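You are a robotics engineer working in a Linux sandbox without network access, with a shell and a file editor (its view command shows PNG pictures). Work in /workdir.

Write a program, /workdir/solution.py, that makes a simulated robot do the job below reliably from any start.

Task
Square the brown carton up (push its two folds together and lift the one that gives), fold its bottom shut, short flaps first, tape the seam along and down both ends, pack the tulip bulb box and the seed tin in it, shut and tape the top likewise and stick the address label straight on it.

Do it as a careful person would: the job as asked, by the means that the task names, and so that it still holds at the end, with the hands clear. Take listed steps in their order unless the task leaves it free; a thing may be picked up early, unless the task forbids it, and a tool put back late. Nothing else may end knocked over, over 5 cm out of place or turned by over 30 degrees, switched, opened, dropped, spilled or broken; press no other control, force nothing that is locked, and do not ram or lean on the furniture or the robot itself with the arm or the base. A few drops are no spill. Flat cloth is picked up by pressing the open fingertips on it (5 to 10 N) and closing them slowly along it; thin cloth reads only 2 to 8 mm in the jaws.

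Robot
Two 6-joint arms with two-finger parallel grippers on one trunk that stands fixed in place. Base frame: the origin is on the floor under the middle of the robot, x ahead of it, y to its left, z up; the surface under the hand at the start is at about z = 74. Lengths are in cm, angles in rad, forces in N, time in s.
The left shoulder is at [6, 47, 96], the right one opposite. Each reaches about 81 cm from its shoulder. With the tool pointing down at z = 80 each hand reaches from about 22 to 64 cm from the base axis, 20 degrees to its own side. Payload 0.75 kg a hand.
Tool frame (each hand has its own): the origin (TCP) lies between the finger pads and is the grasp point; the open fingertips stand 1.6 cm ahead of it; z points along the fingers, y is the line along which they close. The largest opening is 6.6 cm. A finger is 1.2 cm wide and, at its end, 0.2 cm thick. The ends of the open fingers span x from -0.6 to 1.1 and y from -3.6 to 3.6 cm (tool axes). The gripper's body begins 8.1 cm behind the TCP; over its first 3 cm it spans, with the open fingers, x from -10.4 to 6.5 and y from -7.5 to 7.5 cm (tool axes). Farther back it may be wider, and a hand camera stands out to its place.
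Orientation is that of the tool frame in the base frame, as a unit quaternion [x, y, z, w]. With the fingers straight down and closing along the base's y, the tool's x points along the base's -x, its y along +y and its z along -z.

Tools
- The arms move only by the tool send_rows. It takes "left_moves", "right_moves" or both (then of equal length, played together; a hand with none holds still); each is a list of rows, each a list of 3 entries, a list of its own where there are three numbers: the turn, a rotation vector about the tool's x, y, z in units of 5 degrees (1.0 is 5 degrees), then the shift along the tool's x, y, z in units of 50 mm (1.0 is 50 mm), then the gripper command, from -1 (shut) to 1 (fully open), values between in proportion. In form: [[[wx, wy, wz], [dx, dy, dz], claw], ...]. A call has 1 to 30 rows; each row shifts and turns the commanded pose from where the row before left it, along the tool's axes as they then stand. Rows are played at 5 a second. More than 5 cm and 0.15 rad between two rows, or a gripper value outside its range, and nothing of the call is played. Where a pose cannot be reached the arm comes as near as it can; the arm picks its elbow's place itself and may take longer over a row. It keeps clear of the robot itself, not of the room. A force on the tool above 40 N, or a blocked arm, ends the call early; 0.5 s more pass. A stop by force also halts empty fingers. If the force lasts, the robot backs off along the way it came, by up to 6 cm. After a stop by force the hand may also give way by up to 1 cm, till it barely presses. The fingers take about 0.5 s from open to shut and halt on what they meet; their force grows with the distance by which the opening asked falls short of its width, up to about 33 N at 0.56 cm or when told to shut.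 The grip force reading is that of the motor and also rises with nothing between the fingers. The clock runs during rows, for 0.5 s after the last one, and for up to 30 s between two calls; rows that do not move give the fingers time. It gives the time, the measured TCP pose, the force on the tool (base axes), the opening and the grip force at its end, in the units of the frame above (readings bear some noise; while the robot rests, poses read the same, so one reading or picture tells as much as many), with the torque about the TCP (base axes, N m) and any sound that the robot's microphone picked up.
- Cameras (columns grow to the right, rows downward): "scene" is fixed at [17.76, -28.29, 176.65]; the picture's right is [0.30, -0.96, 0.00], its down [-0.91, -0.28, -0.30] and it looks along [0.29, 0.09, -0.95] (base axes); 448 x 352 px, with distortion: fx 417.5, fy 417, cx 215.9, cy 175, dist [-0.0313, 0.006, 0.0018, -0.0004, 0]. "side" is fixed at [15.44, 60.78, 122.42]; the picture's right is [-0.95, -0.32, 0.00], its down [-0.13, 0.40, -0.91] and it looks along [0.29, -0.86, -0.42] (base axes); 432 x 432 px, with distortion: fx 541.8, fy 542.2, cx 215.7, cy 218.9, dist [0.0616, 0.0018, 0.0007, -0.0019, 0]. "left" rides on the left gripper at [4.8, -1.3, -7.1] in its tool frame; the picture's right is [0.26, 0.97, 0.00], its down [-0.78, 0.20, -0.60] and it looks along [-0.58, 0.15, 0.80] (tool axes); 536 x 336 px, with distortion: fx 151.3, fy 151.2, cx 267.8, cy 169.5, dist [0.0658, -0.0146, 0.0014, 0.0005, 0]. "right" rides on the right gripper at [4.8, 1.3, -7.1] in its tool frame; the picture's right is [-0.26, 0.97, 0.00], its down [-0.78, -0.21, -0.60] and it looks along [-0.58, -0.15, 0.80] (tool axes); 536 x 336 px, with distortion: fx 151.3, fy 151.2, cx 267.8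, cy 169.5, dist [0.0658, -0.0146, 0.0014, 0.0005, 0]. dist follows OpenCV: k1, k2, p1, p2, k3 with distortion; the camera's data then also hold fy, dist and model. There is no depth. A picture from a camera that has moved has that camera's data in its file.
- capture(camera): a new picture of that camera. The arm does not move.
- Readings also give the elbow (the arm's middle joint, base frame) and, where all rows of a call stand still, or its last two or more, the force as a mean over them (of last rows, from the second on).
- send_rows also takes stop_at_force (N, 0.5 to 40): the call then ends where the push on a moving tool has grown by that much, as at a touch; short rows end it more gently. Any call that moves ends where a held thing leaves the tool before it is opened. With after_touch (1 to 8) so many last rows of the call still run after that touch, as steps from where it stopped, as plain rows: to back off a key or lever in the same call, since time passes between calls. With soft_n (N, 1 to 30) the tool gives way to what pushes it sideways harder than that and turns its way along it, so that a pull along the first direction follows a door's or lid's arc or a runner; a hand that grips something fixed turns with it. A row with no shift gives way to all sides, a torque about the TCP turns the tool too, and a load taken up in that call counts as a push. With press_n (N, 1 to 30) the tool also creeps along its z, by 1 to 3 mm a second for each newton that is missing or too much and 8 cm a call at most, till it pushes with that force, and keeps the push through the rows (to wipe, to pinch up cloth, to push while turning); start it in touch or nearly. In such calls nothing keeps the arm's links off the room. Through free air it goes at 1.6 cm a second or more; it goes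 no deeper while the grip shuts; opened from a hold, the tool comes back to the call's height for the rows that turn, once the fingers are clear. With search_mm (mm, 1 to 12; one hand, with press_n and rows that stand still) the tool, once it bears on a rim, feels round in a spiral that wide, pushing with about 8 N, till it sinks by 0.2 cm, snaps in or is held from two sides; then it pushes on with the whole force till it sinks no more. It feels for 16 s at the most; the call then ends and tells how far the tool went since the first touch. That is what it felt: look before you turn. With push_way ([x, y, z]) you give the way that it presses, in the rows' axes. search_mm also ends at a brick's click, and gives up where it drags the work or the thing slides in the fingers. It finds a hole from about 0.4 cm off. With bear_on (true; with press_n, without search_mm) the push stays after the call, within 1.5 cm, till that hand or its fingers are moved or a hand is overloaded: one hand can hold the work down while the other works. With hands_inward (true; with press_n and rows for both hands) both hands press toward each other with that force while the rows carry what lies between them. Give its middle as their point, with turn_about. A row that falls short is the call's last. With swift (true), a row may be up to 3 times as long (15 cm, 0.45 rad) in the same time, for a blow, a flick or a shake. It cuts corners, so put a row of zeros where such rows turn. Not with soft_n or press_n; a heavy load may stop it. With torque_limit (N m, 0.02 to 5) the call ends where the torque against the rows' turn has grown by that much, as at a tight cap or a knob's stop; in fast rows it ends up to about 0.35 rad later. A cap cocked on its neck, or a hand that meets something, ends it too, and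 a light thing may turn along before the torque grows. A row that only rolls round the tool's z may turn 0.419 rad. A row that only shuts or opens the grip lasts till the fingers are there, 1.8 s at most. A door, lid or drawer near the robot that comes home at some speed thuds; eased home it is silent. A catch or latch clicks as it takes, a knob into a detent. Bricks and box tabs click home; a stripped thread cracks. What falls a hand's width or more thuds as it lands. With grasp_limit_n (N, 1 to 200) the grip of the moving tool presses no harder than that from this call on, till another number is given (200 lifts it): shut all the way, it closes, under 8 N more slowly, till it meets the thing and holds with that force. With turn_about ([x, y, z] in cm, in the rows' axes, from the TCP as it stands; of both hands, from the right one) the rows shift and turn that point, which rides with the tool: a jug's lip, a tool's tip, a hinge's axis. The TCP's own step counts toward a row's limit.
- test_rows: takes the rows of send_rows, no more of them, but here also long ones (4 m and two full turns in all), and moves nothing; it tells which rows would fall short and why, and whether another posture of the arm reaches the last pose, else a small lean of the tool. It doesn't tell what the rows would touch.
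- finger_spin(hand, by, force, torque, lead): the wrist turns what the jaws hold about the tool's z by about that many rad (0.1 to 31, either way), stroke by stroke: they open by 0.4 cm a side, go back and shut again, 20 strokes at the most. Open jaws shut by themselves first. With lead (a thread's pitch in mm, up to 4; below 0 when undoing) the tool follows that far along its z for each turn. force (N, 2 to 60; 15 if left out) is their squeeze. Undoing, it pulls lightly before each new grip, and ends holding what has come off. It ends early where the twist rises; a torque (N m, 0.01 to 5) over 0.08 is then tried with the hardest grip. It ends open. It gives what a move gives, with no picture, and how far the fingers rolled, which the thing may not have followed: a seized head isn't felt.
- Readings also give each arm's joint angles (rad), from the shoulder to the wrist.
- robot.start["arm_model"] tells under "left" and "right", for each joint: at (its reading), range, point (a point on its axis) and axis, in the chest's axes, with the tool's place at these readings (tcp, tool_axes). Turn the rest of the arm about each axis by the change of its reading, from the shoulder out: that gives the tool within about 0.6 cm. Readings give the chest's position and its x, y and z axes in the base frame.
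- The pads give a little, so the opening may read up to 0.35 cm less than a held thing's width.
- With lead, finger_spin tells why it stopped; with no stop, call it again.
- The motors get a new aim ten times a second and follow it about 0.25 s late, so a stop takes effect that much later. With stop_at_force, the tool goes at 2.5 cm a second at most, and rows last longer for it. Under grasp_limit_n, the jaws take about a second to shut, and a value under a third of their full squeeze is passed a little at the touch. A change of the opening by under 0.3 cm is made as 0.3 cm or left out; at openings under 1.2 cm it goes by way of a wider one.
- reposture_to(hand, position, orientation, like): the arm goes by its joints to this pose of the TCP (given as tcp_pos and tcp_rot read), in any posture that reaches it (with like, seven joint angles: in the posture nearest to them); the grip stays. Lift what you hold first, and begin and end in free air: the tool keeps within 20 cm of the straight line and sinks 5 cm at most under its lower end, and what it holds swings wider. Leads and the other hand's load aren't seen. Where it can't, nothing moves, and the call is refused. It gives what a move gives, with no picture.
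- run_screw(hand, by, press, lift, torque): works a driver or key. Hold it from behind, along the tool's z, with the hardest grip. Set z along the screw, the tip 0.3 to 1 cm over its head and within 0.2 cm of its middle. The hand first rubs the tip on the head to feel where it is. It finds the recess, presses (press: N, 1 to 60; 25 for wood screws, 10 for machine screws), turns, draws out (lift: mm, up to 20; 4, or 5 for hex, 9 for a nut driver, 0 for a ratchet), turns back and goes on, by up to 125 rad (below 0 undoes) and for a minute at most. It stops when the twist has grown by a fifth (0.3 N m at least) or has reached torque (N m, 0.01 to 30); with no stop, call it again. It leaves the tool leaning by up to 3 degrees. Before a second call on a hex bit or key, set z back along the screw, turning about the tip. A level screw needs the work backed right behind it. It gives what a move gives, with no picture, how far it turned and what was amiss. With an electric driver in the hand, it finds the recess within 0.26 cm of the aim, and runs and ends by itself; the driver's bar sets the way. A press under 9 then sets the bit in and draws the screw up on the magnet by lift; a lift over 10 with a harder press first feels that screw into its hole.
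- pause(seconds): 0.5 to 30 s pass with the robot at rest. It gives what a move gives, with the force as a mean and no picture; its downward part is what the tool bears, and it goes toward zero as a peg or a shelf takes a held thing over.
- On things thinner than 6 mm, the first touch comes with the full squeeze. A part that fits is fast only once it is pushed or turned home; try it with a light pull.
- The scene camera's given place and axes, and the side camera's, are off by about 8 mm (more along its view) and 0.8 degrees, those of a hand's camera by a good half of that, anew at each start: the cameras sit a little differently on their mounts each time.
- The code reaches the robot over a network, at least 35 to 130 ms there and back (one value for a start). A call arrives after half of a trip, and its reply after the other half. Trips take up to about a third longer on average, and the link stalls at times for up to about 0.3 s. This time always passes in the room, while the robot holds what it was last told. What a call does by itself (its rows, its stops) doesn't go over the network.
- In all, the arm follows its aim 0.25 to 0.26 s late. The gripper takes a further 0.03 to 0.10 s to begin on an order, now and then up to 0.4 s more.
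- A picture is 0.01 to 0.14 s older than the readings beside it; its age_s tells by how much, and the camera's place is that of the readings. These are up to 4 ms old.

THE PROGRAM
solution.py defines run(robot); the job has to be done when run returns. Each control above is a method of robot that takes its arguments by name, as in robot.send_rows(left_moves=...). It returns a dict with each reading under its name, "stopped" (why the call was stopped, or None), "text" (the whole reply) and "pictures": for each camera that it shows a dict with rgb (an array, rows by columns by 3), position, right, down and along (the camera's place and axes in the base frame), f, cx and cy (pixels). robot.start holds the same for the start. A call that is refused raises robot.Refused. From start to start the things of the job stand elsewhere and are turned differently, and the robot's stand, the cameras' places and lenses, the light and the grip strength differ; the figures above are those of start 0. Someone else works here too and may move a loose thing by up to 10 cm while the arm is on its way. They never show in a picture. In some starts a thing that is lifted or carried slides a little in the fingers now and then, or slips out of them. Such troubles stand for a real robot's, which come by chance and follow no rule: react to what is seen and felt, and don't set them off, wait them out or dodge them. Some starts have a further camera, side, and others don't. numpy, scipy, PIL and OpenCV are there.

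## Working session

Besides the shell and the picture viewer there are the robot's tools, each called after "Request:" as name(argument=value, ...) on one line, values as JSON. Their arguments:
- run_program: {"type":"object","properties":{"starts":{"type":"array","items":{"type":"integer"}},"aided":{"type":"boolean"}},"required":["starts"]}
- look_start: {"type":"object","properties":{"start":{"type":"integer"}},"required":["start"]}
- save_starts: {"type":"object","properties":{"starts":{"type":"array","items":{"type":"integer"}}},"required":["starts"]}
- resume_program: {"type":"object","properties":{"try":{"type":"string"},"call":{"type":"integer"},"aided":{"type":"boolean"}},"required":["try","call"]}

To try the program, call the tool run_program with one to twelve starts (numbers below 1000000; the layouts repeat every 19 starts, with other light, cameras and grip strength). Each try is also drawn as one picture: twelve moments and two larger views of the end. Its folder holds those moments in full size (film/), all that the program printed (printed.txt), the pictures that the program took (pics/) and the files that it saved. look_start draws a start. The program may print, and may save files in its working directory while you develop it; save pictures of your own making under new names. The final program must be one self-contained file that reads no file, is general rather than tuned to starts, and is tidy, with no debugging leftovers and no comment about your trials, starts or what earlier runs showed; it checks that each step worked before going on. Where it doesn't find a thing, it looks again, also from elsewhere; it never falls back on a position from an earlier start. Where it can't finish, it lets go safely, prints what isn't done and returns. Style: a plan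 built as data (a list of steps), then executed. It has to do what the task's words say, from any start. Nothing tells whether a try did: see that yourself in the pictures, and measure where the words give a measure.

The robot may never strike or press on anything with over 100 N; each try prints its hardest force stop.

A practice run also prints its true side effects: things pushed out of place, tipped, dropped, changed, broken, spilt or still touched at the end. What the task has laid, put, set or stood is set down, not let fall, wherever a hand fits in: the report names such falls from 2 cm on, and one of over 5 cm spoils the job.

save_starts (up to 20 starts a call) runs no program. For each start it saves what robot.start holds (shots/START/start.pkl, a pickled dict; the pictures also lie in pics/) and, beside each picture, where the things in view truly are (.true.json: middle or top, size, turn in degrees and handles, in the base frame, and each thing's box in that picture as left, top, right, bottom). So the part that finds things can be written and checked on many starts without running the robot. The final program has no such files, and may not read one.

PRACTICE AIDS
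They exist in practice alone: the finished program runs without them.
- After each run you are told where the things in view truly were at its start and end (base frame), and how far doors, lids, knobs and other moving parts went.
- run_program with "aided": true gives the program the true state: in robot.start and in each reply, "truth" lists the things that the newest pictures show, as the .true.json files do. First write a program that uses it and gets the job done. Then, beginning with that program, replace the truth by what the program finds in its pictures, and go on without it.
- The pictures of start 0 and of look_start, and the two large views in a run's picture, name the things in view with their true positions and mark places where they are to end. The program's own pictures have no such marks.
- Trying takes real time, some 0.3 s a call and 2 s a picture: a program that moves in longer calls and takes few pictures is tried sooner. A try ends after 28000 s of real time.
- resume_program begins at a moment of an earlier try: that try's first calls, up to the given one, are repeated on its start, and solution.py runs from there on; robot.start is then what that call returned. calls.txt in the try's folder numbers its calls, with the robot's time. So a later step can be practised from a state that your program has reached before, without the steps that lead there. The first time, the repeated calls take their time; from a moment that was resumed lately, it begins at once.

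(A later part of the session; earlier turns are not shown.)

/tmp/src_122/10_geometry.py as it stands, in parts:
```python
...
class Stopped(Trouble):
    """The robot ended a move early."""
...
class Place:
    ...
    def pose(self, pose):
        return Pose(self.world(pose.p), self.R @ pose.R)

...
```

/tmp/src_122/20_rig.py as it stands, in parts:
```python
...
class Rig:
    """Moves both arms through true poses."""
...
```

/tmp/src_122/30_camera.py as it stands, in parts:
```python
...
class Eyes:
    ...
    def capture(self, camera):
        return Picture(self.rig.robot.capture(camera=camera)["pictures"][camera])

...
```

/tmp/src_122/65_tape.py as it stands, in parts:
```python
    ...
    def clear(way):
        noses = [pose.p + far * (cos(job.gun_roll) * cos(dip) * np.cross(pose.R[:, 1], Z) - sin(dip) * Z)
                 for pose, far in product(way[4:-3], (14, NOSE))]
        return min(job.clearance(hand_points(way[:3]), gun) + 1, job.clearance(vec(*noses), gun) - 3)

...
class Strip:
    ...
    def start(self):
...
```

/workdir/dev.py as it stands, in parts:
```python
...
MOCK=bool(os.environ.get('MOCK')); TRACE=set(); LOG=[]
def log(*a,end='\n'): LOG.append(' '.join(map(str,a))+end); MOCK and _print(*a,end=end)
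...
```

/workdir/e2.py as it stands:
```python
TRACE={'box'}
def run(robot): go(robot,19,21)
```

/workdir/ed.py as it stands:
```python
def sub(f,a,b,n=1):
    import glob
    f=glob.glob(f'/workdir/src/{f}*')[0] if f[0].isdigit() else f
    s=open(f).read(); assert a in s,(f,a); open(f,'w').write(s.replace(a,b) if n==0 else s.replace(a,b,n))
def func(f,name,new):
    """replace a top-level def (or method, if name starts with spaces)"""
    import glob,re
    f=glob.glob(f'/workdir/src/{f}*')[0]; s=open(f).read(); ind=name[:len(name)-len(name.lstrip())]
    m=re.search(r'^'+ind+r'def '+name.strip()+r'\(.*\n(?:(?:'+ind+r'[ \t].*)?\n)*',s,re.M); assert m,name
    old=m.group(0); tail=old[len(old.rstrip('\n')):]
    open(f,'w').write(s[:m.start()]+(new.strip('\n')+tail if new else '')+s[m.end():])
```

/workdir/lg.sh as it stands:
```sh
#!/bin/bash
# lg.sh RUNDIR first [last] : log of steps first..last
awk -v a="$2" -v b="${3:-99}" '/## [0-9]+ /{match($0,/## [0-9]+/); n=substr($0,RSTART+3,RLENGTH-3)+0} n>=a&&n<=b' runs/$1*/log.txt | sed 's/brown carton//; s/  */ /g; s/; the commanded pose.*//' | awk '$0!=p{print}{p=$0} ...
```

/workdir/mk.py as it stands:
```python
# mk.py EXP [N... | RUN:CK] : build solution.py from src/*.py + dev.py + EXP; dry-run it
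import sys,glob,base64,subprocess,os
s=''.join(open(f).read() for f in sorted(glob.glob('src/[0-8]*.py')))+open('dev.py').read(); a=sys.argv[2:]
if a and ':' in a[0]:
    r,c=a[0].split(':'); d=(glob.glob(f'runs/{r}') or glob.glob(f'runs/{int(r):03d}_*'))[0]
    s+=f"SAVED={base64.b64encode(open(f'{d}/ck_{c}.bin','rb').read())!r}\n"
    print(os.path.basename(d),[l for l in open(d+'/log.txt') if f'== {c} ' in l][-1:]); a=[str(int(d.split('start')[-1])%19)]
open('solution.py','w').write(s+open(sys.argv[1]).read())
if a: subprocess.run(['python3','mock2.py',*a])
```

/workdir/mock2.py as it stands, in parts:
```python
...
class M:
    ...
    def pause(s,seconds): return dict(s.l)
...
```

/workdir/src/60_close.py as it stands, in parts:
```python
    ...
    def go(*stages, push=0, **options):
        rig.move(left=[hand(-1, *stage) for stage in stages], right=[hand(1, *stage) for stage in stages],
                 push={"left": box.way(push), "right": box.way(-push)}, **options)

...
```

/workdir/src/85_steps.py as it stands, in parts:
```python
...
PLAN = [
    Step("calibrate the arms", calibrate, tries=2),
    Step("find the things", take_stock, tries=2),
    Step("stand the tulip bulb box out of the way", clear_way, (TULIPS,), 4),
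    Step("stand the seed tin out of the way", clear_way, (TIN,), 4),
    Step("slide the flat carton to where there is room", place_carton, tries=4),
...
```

Request:
resume_program(try="122_start106", call=230, aided=true)

```text
start 106: the program ran to its end; ended at 506 s after 74 calls; force stops 0; side effects: order carton back bottom is still touched; order carton front bottom is still touched; picture: runs/124_start106/film.png
truly, at the start (base frame, cm): brown carton middle [35.0, -27.0, 74.2], turned -90.0 degrees; tulip bulb box middle [38.7, -7.2, 77.5], turned -97.0 degrees; brown carton inside top [30.5, -27.0, 81.8], turned -90.0 degrees; seed tin middle [28.4, -9.9, 77.7], turned 46.0 degrees; address label middle [49.0, -3.5, 81.5], turned -90.0 degrees; brown carton left bottom flap middle [26.5, -24.0, 74.8], turned to 0.0 degrees (shut 90.0, open 0.0); label feeder middle [51.6, -3.5, 77.7], turned -90.0 degrees; brown carton left wall middle [35.0, -24.0, 74.8], turned to 2.0 degrees (shut 90.0, open 0.0); brown carton front bottom flap middle [26.1, -27.0, 74.2], turned to 0.0 degrees (shut 90.0, open 0.0); brown carton left top flap middle [43.5, -24.0, 74.8], turned to 0.0 degrees (shut 90.0, open 0.0); brown carton back bottom flap middle [26.1, -42.0, 75.1], turned to 0.0 degrees (shut 90.0, open 0.0); brown carton back wall middle [35.0, -42.0, 75.1], turned to 178.0 degrees (shut 90.0, open 0.0); brown carton right bottom flap middle [26.5, -45.0, 74.4], turned to -0.0 degrees (shut 90.0, open 0.0); brown carton right wall middle [35.0, -45.0, 74.4], turned to 2.0 degrees (shut 90.0, open 0.0); brown carton front top flap middle [43.9, -27.0, 74.2], turned to 0.0 degrees (shut 90.0, open 0.0); brown carton back top flap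 middle [43.9, -42.0, 75.1], turned to 0.0 degrees (shut 90.0, open 0.0)
truly, at the end (base frame, cm): brown carton middle [26.8, -15.9, 86.6], turned -67.0 degrees; tulip bulb box middle [51.9, 16.0, 77.5], turned -97.0 degrees; seed tin middle [44.1, 18.2, 77.7], turned 47.0 degrees; address label middle [49.0, -3.5, 81.5], turned -90.0 degrees; brown carton right bottom flap middle [36.7, -19.4, 91.3], turned to 90.0 degrees (shut 90.0, open 0.0); brown carton back bottom flap middle [37.5, -11.8, 91.7], turned to 90.3 degrees (shut 90.0, open 0.0); brown carton front bottom flap middle [30.3, -14.4, 91.7], turned to 90.3 degrees (shut 90.0, open 0.0); brown carton right wall middle [38.1, -22.9, 86.6], turned to 88.4 degrees (shut 90.0, open 0.0); brown carton back wall middle [41.1, -10.3, 86.6], turned to 91.6 degrees (shut 90.0, open 0.0); brown carton left bottom flap middle [31.1, -6.8, 91.3], turned to 90.0 degrees (shut 90.0, open 0.0); brown carton right top flap middle [38.1, -22.9, 78.1], turned to -0.0 degrees (shut 90.0, open 0.0); brown carton left wall middle [29.8, -3.3, 86.6], turned to 88.4 degrees (shut 90.0, open 0.0); brown carton back top flap middle [41.0, -10.3, 77.8], turned to 0.8 degrees (shut 90.0, open 0.0); brown carton front top flap middle [26.9, -15.8, 77.8], turned to 2.8 degrees (shut 90.0, open 0.0); brown carton left top flap middle [29.8, -3.3, 78.2], turned to 0.0 degrees (shut 90.0, open 0.0); label feeder middle [51.6, -3.5, 77.7], turned -90.0 degrees
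truly, parts that move: brown carton left bottom flap turns from 90 (shut) to 0 (open) degrees: 0 at the start, 0 to 98 on the way, 90 at the end; brown carton left wall turns from 90 (shut) to 0 (open) degrees: 2 at the start, 2 to 88.5 on the way, 88.4 at the end; brown carton front bottom flap turns from 90 (shut) to 0 (open) degrees: 0 at the start, -0.9 to 90.3 on the way, 90.3 at the end; brown carton left top flap turns from 90 (shut) to 0 (open) degrees: 0 at the start, 0 to 0 on the way, 0 at the end; brown carton back bottom flap turns from 90 (shut) to 0 (open) degrees: 0 at the start, 0 to 90.4 on the way, 90.3 at the end; brown carton back wall turns from 90 (shut) to 0 (open) degrees: 178 at the start, 91.5 to 178 on the way, 91.6 at the end; brown carton right bottom flap turns from 90 (shut) to 0 (open) degrees: -0 at the start, -0 to 131.4 on the way, 90 at the end; brown carton right wall turns from 90 (shut) to 0 (open) degrees: 2 at the start, 2 to 88.5 on the way, 88.4 at the end
```

```bash
cd /workdir && W=170 ./lg.sh 124_start106 9 11; sed -i 's/9,11/19,21/' e2.py;  python3 mk.py e2.py 122_start116:19 | tail -2
```

```text
## 9 fold the bottom's far long flap
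 see standing carton (34.4,-12.9,-68) [ 1.4 0.2 1.9 53. 53. -0. -0. ] m=0.97 #231 | wall [-0.3 -8.1 -5.2] 0.0
 az -0.3 5.2 4.88 0.0
 l tip [28.7 1.1 93.7] err [ 0.12 -0.18 0.26] [-0.4 0.1 -0.2] F [ 3. -3. -3.] w 0.0
 r tip [ 30.8 -14.4 89.7] err [-0.01 0.08 -0.19] [-0. 0.4 0.3] F [2. 1. 3.] w 4.51
 leftB=96 leftW=88 rightB=91 c=[ 34. -13. 86.6] yaw=-68 ez=0.00 a=[ 0. 0. -1.]
 l tip [37.8 -7.2 91.6] err [0.19 0.03 0.25] [0.1 1.4 0.9] F [ 1. -2. 8.] w 6.6
 r tip [ 33.8 -21.8 103.7] err [-0. 0.21 0.29] [0.6 0.1 0.3] F [ 0. 1. -2.] w 1.76
 backB=90 leftB=90 leftW=88 rightB=90 c=[ 33.8 -13.1 86.6] yaw=-67 ez=0.00 a=[ 0. 0. -1.]
== 10 call 271 t 462
## 10 fold the bottom's near long flap
 l tip [37.8 -7.2 91.6] err [-0.63 -0.39 0.34] [ 0.1 0.9 -0.3] F [ 3. -4. 8.] w 6.6
 r tip [ 34.5 -12.9 92.2] err [0.33 0.12 0.18] [ 0.5 0.1 -0.9] F [ 1. 1. 18.] w 6.53
 backB=90 frontB=90 leftB=90 leftW=88 rightB=90 c=[ 34. -13.1 86.6] yaw=-67 ez=0.00 a=[ 0. 0. -1.]
 see standing carton (34.3,-13.1,-67) [ 1. 90. 90. 90. 90. -0. 0.1] m=0.79 #304 | backB=90 frontB=90 frontT=3 leftB=90 leftW=88 rightB=90 c=[ 34. -13.1 86.6] yaw=-67 ez=0
== 11 call 304 t 505
2 calls 52 rows 348 1s {}
122_start116 ['== 19 call 498 t 778\n']
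```

Request:
resume_program(try="122_start116", call=498, aided=true)

```text
start 116: the program ran to its end; ended at 875 s after 70 calls; force stops 0; side effects: order carton back top is still touched; order carton front top is still touched; picture: runs/125_start116/film.png
truly, at the start (base frame, cm): brown carton middle [38.5, -20.2, 74.2], turned -79.0 degrees; tulip bulb box middle [35.2, -0.4, 77.5], turned 172.0 degrees; brown carton inside top [34.1, -21.0, 81.8], turned -79.0 degrees; seed tin middle [40.1, 13.6, 77.7], turned 23.0 degrees; address label middle [47.0, 0.7, 81.5], turned -97.0 degrees; brown carton back wall middle [41.3, -34.9, 75.1], turned to 178.0 degrees (shut 90.0, open 0.0); brown carton back bottom flap middle [32.5, -36.6, 75.1], turned to 0.0 degrees (shut 90.0, open 0.0); brown carton left wall middle [38.0, -17.2, 74.8], turned to 2.0 degrees (shut 90.0, open 0.0); brown carton front bottom flap middle [29.8, -21.8, 74.2], turned to 0.0 degrees (shut 90.0, open 0.0); brown carton left bottom flap middle [29.6, -18.8, 74.8], turned to 0.0 degrees (shut 90.0, open 0.0); brown carton right bottom flap middle [33.5, -39.5, 74.4], turned to -0.0 degrees (shut 90.0, open 0.0); brown carton back top flap middle [50.0, -33.3, 75.1], turned to 0.0 degrees (shut 90.0, open 0.0); brown carton left top flap middle [46.3, -15.7, 74.8], turned to 0.0 degrees (shut 90.0, open 0.0); brown carton front top flap middle [47.2, -18.6, 74.2], turned to 0.0 degrees (shut 90.0, open 0.0); label feeder middle [49.6, 0.4, 77.7], turned -97.0 degrees; red tape gun middle [39.4, -52.8, 76.9], turned -2.0 degrees
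truly, at the end (base frame, cm): brown carton middle [40.6, -9.2, 79.2], turned -76.0 degrees; tulip bulb box middle [33.3, -11.3, 78.0], turned -166.0 degrees; brown carton inside top [33.2, -11.1, 74.8], turned -76.0 degrees; seed tin middle [34.2, -5.2, 78.5], turned 139.0 degrees; address label middle [47.0, 0.7, 81.5], turned -97.0 degrees; brown carton right top flap middle [34.8, -18.0, 83.9], turned to 90.0 degrees (shut 90.0, open 0.0); brown carton front top flap middle [36.9, -10.2, 84.3], turned to 90.3 degrees (shut 90.0, open 0.0); brown carton back top flap middle [29.6, -12.5, 84.3], turned to 90.3 degrees (shut 90.0, open 0.0); brown carton right wall middle [35.8, -21.7, 79.2], turned to 87.9 degrees (shut 90.0, open 0.0); brown carton back wall middle [25.9, -13.5, 79.2], turned to 92.1 degrees (shut 90.0, open 0.0); brown carton right bottom flap middle [34.8, -18.0, 74.5], turned to 89.7 degrees (shut 90.0, open 0.0); brown carton left top flap middle [31.7, -4.7, 83.9], turned to 90.0 degrees (shut 90.0, open 0.0); brown carton front bottom flap middle [36.9, -10.2, 74.2], turned to 90.0 degrees (shut 90.0, open 0.0); brown carton back bottom flap middle [29.6, -12.5, 74.2], turned to 90.0 degrees (shut 90.0, open 0.0); brown carton left bottom flap middle [31.7, -4.7, 74.5], turned to 89.7 degrees (shut 90.0, open 0.0); brown carton left wall middle [30.7, -1.0, 79.2], turned to 87.9 degrees (shut 90.0, open 0.0)
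truly, parts that move: brown carton back wall turns from 90 (shut) to 0 (open) degrees: 178 at the start, 45 to 178 on the way, 92.1 at the end; brown carton back bottom flap turns from 90 (shut) to 0 (open) degrees: 0 at the start, -11.8 to 90.4 on the way, 90 at the end; brown carton left wall turns from 90 (shut) to 0 (open) degrees: 2 at the start, 2 to 135 on the way, 87.9 at the end; brown carton front bottom flap turns from 90 (shut) to 0 (open) degrees: 0 at the start, -7.9 to 90.3 on the way, 90 at the end; brown carton left bottom flap turns from 90 (shut) to 0 (open) degrees: 0 at the start, 0 to 97.5 on the way, 89.7 at the end; brown carton right bottom flap turns from 90 (shut) to 0 (open) degrees: -0 at the start, -0 to 129.5 on the way, 89.7 at the end; brown carton back top flap turns from 90 (shut) to 0 (open) degrees: 0 at the start, -0.5 to 90.3 on the way, 90.3 at the end; brown carton left top flap turns from 90 (shut) to 0 (open) degrees: 0 at the start, -6.9 to 99.7 on the way, 90 at the end
```

```bash
cd /workdir && W=170 ./lg.sh 125_start116 19 21
```

```text
## 19 fold the top's far long flap
 see standing carton (34.2,-10.9,-76) [-1.6 0. 0.6 53. 53. 0. 0. ] m=0.94 #499 | wall [-0.3 7.1 -5.2] 0.3
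 az -0.3 5.52 5.29 0.18
 l tip [30.5 3.7 86.4] err [ 0.06 -0.02 0.03] [ 0. 0.4 -0. ] F [ 3. -2. -3.] w 0.0
 r tip [ 30.4 -11.8 82.7] err [-0.2 0.11 -0.07] [0.5 0.2 0.2] F [2. 3. 5.] w 4.86
 backB=90 frontB=90 leftB=90 leftT=94 leftW=88 rightB=90 rightT=85 c=[ 33.7 -11. 79.2] yaw=-76 ez=0.00 a=[0. 0. 1.]
 l tip [38.3 -5.7 84.2] err [ 0.3 -0.04 0.07] [0.1 1.3 0.8] F [ 4. -2. 9.] w 6.59
 r tip [ 32.4 -19.6 96.7] err [-0.24 -0.18 -0.17] [-0.2 0.5 0.1] F [-0. 2. -3.] w 1.66
 backB=90 frontB=90 frontT=90 leftB=90 leftT=90 leftW=88 rightB=90 rightT=90 c=[ 33.3 -11.3 79.2] yaw=-76 ez=0.00 a=[0. 0. 1.]
== 20 call 537 t 836
## 20 fold the top's near long flap
 l tip [38.3 -5.7 84.2] err [-0.7 -0.67 0.11] [ 0.1 1. -0.2] F [-1. -3. 9.] w 6.59
 r tip [ 34.3 -10.9 84.8] err [ 0.37 -0.14 -0.1 ] [ 0.1 -0. -1.3] F [ 5. 2. 14.] w 6.52
 backB=90 backT=90 frontB=90 frontT=90 leftB=90 leftT=90 leftW=88 rightB=90 rightT=90 c=[ 33.3 -11.4 79.2] yaw=-76 ez=0.00 a=[0. 0. 1.]
 see standing carton (33.7,-11.2,-76) [-1.3 90. 90. 90. 90. 0. 0. ] m=0.86 #568 | backB=90 backT=90 frontB=90 frontT=90 leftB=90 leftT=90 leftW=88 rightB=90 rightT=90 c=[
== 21 call 568 t 875
```

```bash
cd /workdir; grep -h "held thing left" runs/*/printed.txt -H | sed 's/runs\///; s/\/printed.txt:Trouble with//; s/: the held.*//; s/stopped in//' | cut -c1-110; W=150 ./lg.sh 122_start114 11 12 | grep -v "^ \["; W=150 ./lg.sh 122_start113 11 12| grep -v "^ \["
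```

```text
051_start4/printed.txt:  [ 154 [' row 2 (right hand)
051_start4/printed.txt:FAIL Stopped(' row 2 (right hand)
068_start4/printed.txt:  [ 307 [' row 8 (left hand)
068_start4/printed.txt:FAIL Stopped(' row 8 (left hand)
081_start0 'stand the seed tin out of the way':  row 5 (left hand)
087_start0 'tape the bottom':  row 7 (right hand)
089_start0 'take the tape gun':  row 7 (right hand)
100_start12 'take the tape gun':  row 5 (right hand)
100_start3 'take the tape gun':  row 4 (right hand)
101_start3 'tape the bottom':  row 8 (right hand)
101_start6 'stand the seed tin out of the way':  row 5 (left hand)
101_start6 'take the tape gun':  row 1 (right hand)
101_start6 letting go:  row 8 (right hand)
107_start39 'put the tape gun back':  row 5 (right hand)
111_start47 'take the tape gun':  row 7 (right hand)
111_start48 'put the tape gun back again':  row 10 (right hand)
111_start50 'stand the tulip bulb box out of the way':  row 5 (left hand)
112_start48 'stand the seed tin out of the way':  row 5 (left hand)
112_start54 'stand the tulip bulb box out of the way':  row 9 (left hand)
113_start54 'stand the tulip bulb box out of the way':  row 5 (left hand)
115_start36 'take the tape gun':  row 7 (right hand)
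115_start36 'pack the seed tin':  row 7 (left hand)
115_start50 'put the tape gun back':  row 7 (right hand)
115_start59 letting go:  row 1 (right hand)
115_start59 'take the tape gun again':  row 14 (right hand)
115_start63 'stand the tulip bulb box out of the way':  row 5 (left hand)
115_start65 'take the tape gun again':  row 10 (right hand)
116_start78 'pack the seed tin':  row 5 (left hand)
116_start78 'take the tape gun again':  row 11 (right hand)
118_start79 'take the tape gun':  row 5 (right hand)
118_start79 'take the tape gun':  row 14 (right hand)
118_start79 'put the tape gun back':  row 5 (right hand)
118_start83 'take the tape gun':  row 9 (right hand)
118_start84 'take the tape gun':  row 16 (right hand)
118_start84 'pack the seed tin':  row 5 (left hand)
118_start84 'pack the seed tin':  row 6 (left hand)
118_start84 'take the tape gun again':  row 7 (right hand)
118_start93 'take the tape gun again':  row 10 (right hand)
122_start113 'take the tape gun':  row 13 (right hand)
122_start114 'take the tape gun':  row 16 (right hand)
122_start114 'take the tape gun':  row 11 (right hand)
## 11 take the tape gun
 see standing carton (38.5,-11.6,-58) [ 1.1 90. 90. 90. 90. 0. 0. ] m=0.82 #315 | backB=90 frontB=90 frontT=4 leftB=90 leftW=89 rightB=90 c=[ 38.4 -12
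 see tape gun (41.4,-61.0,-7) [-0. -0.] m=0.73 #315
Trouble with 'take the tape gun': stopped in row 16 (right hand): the held thing left the tool
## 11 take the tape gun
 see standing carton (38.5,-11.5,-58) [ 1. 90. 90. 90. 90. 0. -0.] m=0.82 #330 | backB=90 frontB=90 frontT=3 leftB=90 leftW=87 rightB=90 c=[ 38.4 -11.
 see tape gun (43.7,-29.2,-59) [ 0. -0.] m=0.00 #330
 see tape gun (43.7,-28.5,-38) [175.5 -1.6] m=0.61 #334
 see held [27.7 0.5 0.1 0.3 -0.6 0.2] m=0.46 #345 true 29.5 [-0.3 -0. 0.2] roller err [-0.3 0.6 1.2]
Trouble with 'take the tape gun': stopped in row 11 (right hand): the held thing left the tool
## 11 take the tape gun
 see standing carton (38.5,-11.4,-58) [ 1.6 90. 90. 90. 90. -0. -0. ] m=0.81 #353 | backB=89 frontB=89 frontT=3 leftB=90 leftW=87 rightB=90 c=[ 38.4 -
 see tape gun (44.8,-42.2,-28) [-0. -0.] m=0.00 #353
 see tape gun (44.8,-42.2,-25) [175.8 -2.3] m=0.68 #357
 see held [31.5 0.5 0.2 0.2 0.4 -0.2] m=0.50 #370 true 32.1 [-0.2 -0. -0.1] roller err [-0.1 0.3 0.8]
== 12 call 370 t 614
## 12 tape the bottom
RIP [-9.5 -0.2 -3.9] [-9.5 0.2 -4. ] [-6. 2. -7.] 2.28 true [-11.5 0.3 -4.1] lean -4 Mz -50
RIP [-9.5 -0.3 -3. ] [-9.4 0. -3.2] [-4. 2. -8.] 2.28 true [-11.4 0.3 -3.4] lean -4 Mz -46
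RIP [-9.5 -0.3 -1.2] [-9.4 0. -1. ] [ 1. -6. -9.] 2.28 true [-11.6 0.3 -1.2] lean -5 Mz -51
RIP [-9.4 -0.2 1.2] [-9.7 0. 1.3] [-3. 6. 8.] 2.18 true [-9.3 0.4 1.4] lean -4 Mz 14
RIP [-7.1 -0.2 1.2] [-7.5 -0.3 1.4] [-4. 5. 6.] 2.18 true [-7.2 -0.1 1.4] lean -6 Mz -4
RIP [-4.3 -0.1 1.2] [-4.7 0. 1.3] [-4. 5. 6.] 2.18 true [-4.3 0.1 1.4] lean -6 Mz -1
RIP [-1.6 -0.1 1.2] [-1.9 -0. 1.3] [-3. 6. 6.] 2.18 true [-1.6 0. 1.4] lean -6 Mz 4
RIP [ 1.2 -0.1 1.2] [0.9 0.1 1.4] [-3. 7. 6.] 2.18 true [1.2 0.1 1.4] lean -6 Mz 3
RIP [ 3.9 -0.1 1.2] [3.8 0.1 1.4] [-1. 5. 6.] 2.18 true [4.1 0.3 1.4] lean -6 Mz 1
RIP [ 6.7 -0.2 1.2] [ 6.8 -0.1 1.4] [-1. -0. 1.] 2.18 true [ 7.3 -0. 1.4] lean -5 Mz 2
RIP [ 9.4 -0.1 1.2] [9.4 0.2 1.4] [-1. 3. 5.] 2.18 true [9.7 0.1 1.4] lean -6 Mz 2
RIP [12.1 -0.1 -0.7] [12.4 0.1 -1.2] [12. 5. -7.] 2.21 true [12.5 -0. -2.6] lean -87 Mz 30
RIP [12.1 -0.2 -1.9] [12.2 0.2 -2.3] [ 1. -4. -1.] 2.24 true [12.5 0.3 -4.5] lean -85 Mz 36
SNAP [11.5 -0.3 -3.3] [10.5 -0. -3. ] [ 6. 6. -3.] 2.28 true [12.9 0.6 -4.3] lean -35 Mz 39
== 13 call 436 t 682
## 11 take the tape gun
 see standing carton (36.3,-11.8,-59) [ 1. 90. 90. 90. 90. 0.3 0. ] m=0.89 #281 | backB=90 frontB=90 frontT=3 leftB=90 leftW=89 rightB=90 c=[ 36. -12.
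 see tape gun (39.0,-51.3,9) [0. 0.] m=0.71 #281
Trouble with 'take the tape gun': stopped in row 13 (right hand): the held thing left the tool
## 11 take the tape gun
 see standing carton (36.5,-11.8,-59) [ 0.4 90. 90. 90. 90. 0.2 -0. ] m=0.77 #294 | backB=90 frontB=90 leftB=90 leftW=89 rightB=90 c=[ 36. -11.9 86.6]
 see tape gun (26.5,-28.5,11) [0. 0.] m=0.00 #294 err [2.3 1.3] -0
 see tape gun (25.0,-29.4,9) [174.2 -4.4] m=0.44 #298 err [0.8 0.4] -2
 see held [34.4 -0.1 0.4 0.4 1.9 0.3] m=0.58 #308 true 35.3 [-0.7 0.4 0.2] roller err [0. 0.3 0.8]
== 12 call 308 t 516
## 12 tape the bottom
RIP [-9.9 0.1 -5. ] [-10.1 -0.1 -5.2] [-9. 4. -4.] 2.3 true [-12. -0. -4.9] lean -4 Mz -76
RIP [-9.9 0.1 -3.9] [-10. 0.2 -3.5] [-3. -3. -8.] 2.3 true [-11.8 0.2 -3.2] lean -4 Mz -60
RIP [-9.9 0.1 -1.2] [-10. 0.1 -0.9] [ 0. -5. -9.] 2.3 true [-12.3 0.1 -0.7] lean -5 Mz -60
RIP [-9.4 0. 1.2] [-9.3 0. 1.7] [-3. 4. 8.] 2.17 true [-9. 0.1 1.4] lean -3 Mz 15
RIP [-7.1 0. 1.2] [-7.3 -0.1 1.8] [-4. 4. 7.] 2.17 true [-6.9 -0.1 1.4] lean -5 Mz 0
RIP RIP [-4.3 0.1 1.2] [-4.4 -0. 1.6] [-4. 5. 7.] 2.17 true [-3.9 0.2 1.4] lean -5 Mz 4
RIP [-1.6 0.1 1.2] [-1.5 0.1 1.7] [-4. 5. 7.] 2.17 true [-1.2 0.1 1.4] lean -5 Mz 1
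RIP [ 1.2 -0. 1.2] [1.3 0.1 1.7] [-3. 5. 6.] 2.17 true [ 1.8 -0.1 1.4] lean -5 Mz 4
RIP [ 3.9 -0. 1.2] [ 4.2 -0. 1.7] [-3. 5. 6.] 2.17 true [4.6 0. 1.4] lean -4 Mz 5
RIP [ 6.7 -0. 1.2] [7. 0. 1.7] [-1. 5. 6.] 2.17 true [7.4 0.1 1.4] lean -4 Mz 4
RIP [ 9.4 -0. 1.2] [9.6 0. 1.6] [-2. 5. 4.] 2.17 true [10. 0.2 1.4] lean -4 Mz 7
RIP [12.1 -0. 0. ] [12.8 0.4 -0.2] [13. 4. -6.] 2.2 true [11.9 0.1 -1.7] lean -86 Mz 38
RIP [12.1 -0.3 -1.2] [12.7 0.1 -1.1] [ 8. 2. -1.] 2.2 true [12. 0. -2.7] lean -86 Mz 38
RIP [12.1 -0.3 -2.4] [12.7 -0. -2.5] [ 7. -1. -2.] 2.2 true [11.9 -0.1 -3.9] lean -86 Mz 35
SNAP [11.6 -0.2 -3.6] [11. -0. -3.] [ 6. 4. -2.] 2.25 true [12.7 0.3 -4.3] lean -28 Mz 44
== 13 call 379 t 586
```

```bash
cd /workdir && cat > e3.py <<'E'
TRACE={'box'}
DROPS={11:3,13:3}; LEFT=[None]
def _send(s,orders,o=Rig.send,**kw):
    a=s.right
    if 'right' in orders and a.grip==-1 and 1.8<a.width<2.8 and DROPS.get(FIRST) and len(orders)==1 and orders['right'][-1][1]==-1:
        if LEFT[0] is None: LEFT[0]=int(RNG.integers(4,62 if FIRST==11 else 30 if DROPS[13]==3 else 80))
        n=len(orders['right'])
        if n>=LEFT[0]:
            k=LEFT[0]; LEFT[0]=None; DROPS[FIRST]-=1; rows=orders['right'][:k]
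            o(s,{'right':rows+[(rows[-1][0],0.2)]*3}); a.goal=a.q.copy()
            r=s.robot; r.pause(seconds=1.5); r.capture(camera='right'); r.capture(camera='scene'); g=r.all['red tape gun']
            log('DROP',FIRST,a.pose.p.round(),'->',g['handles'][0],g['yaw'],g['tilt'],g['foot_top_z'])
            raise Stopped('dropped')
        LEFT[0]-=n
    return o(s,orders,**kw)
Rig.send=_send
def run(robot):
    globals()['RNG']=np.random.default_rng(int(robot.start['left_tcp_pos'][0]*100))
    if MOCK: DROPS.clear()
    for i in (11,13): PLAN[i]=PLAN[i]._replace(tries=8)
    go(robot,0,14)
E
python3 mk.py e3.py 3
```

```text
3 calls 212 rows 1571 15s {'7.stand_carton r stand': 0.5}
```

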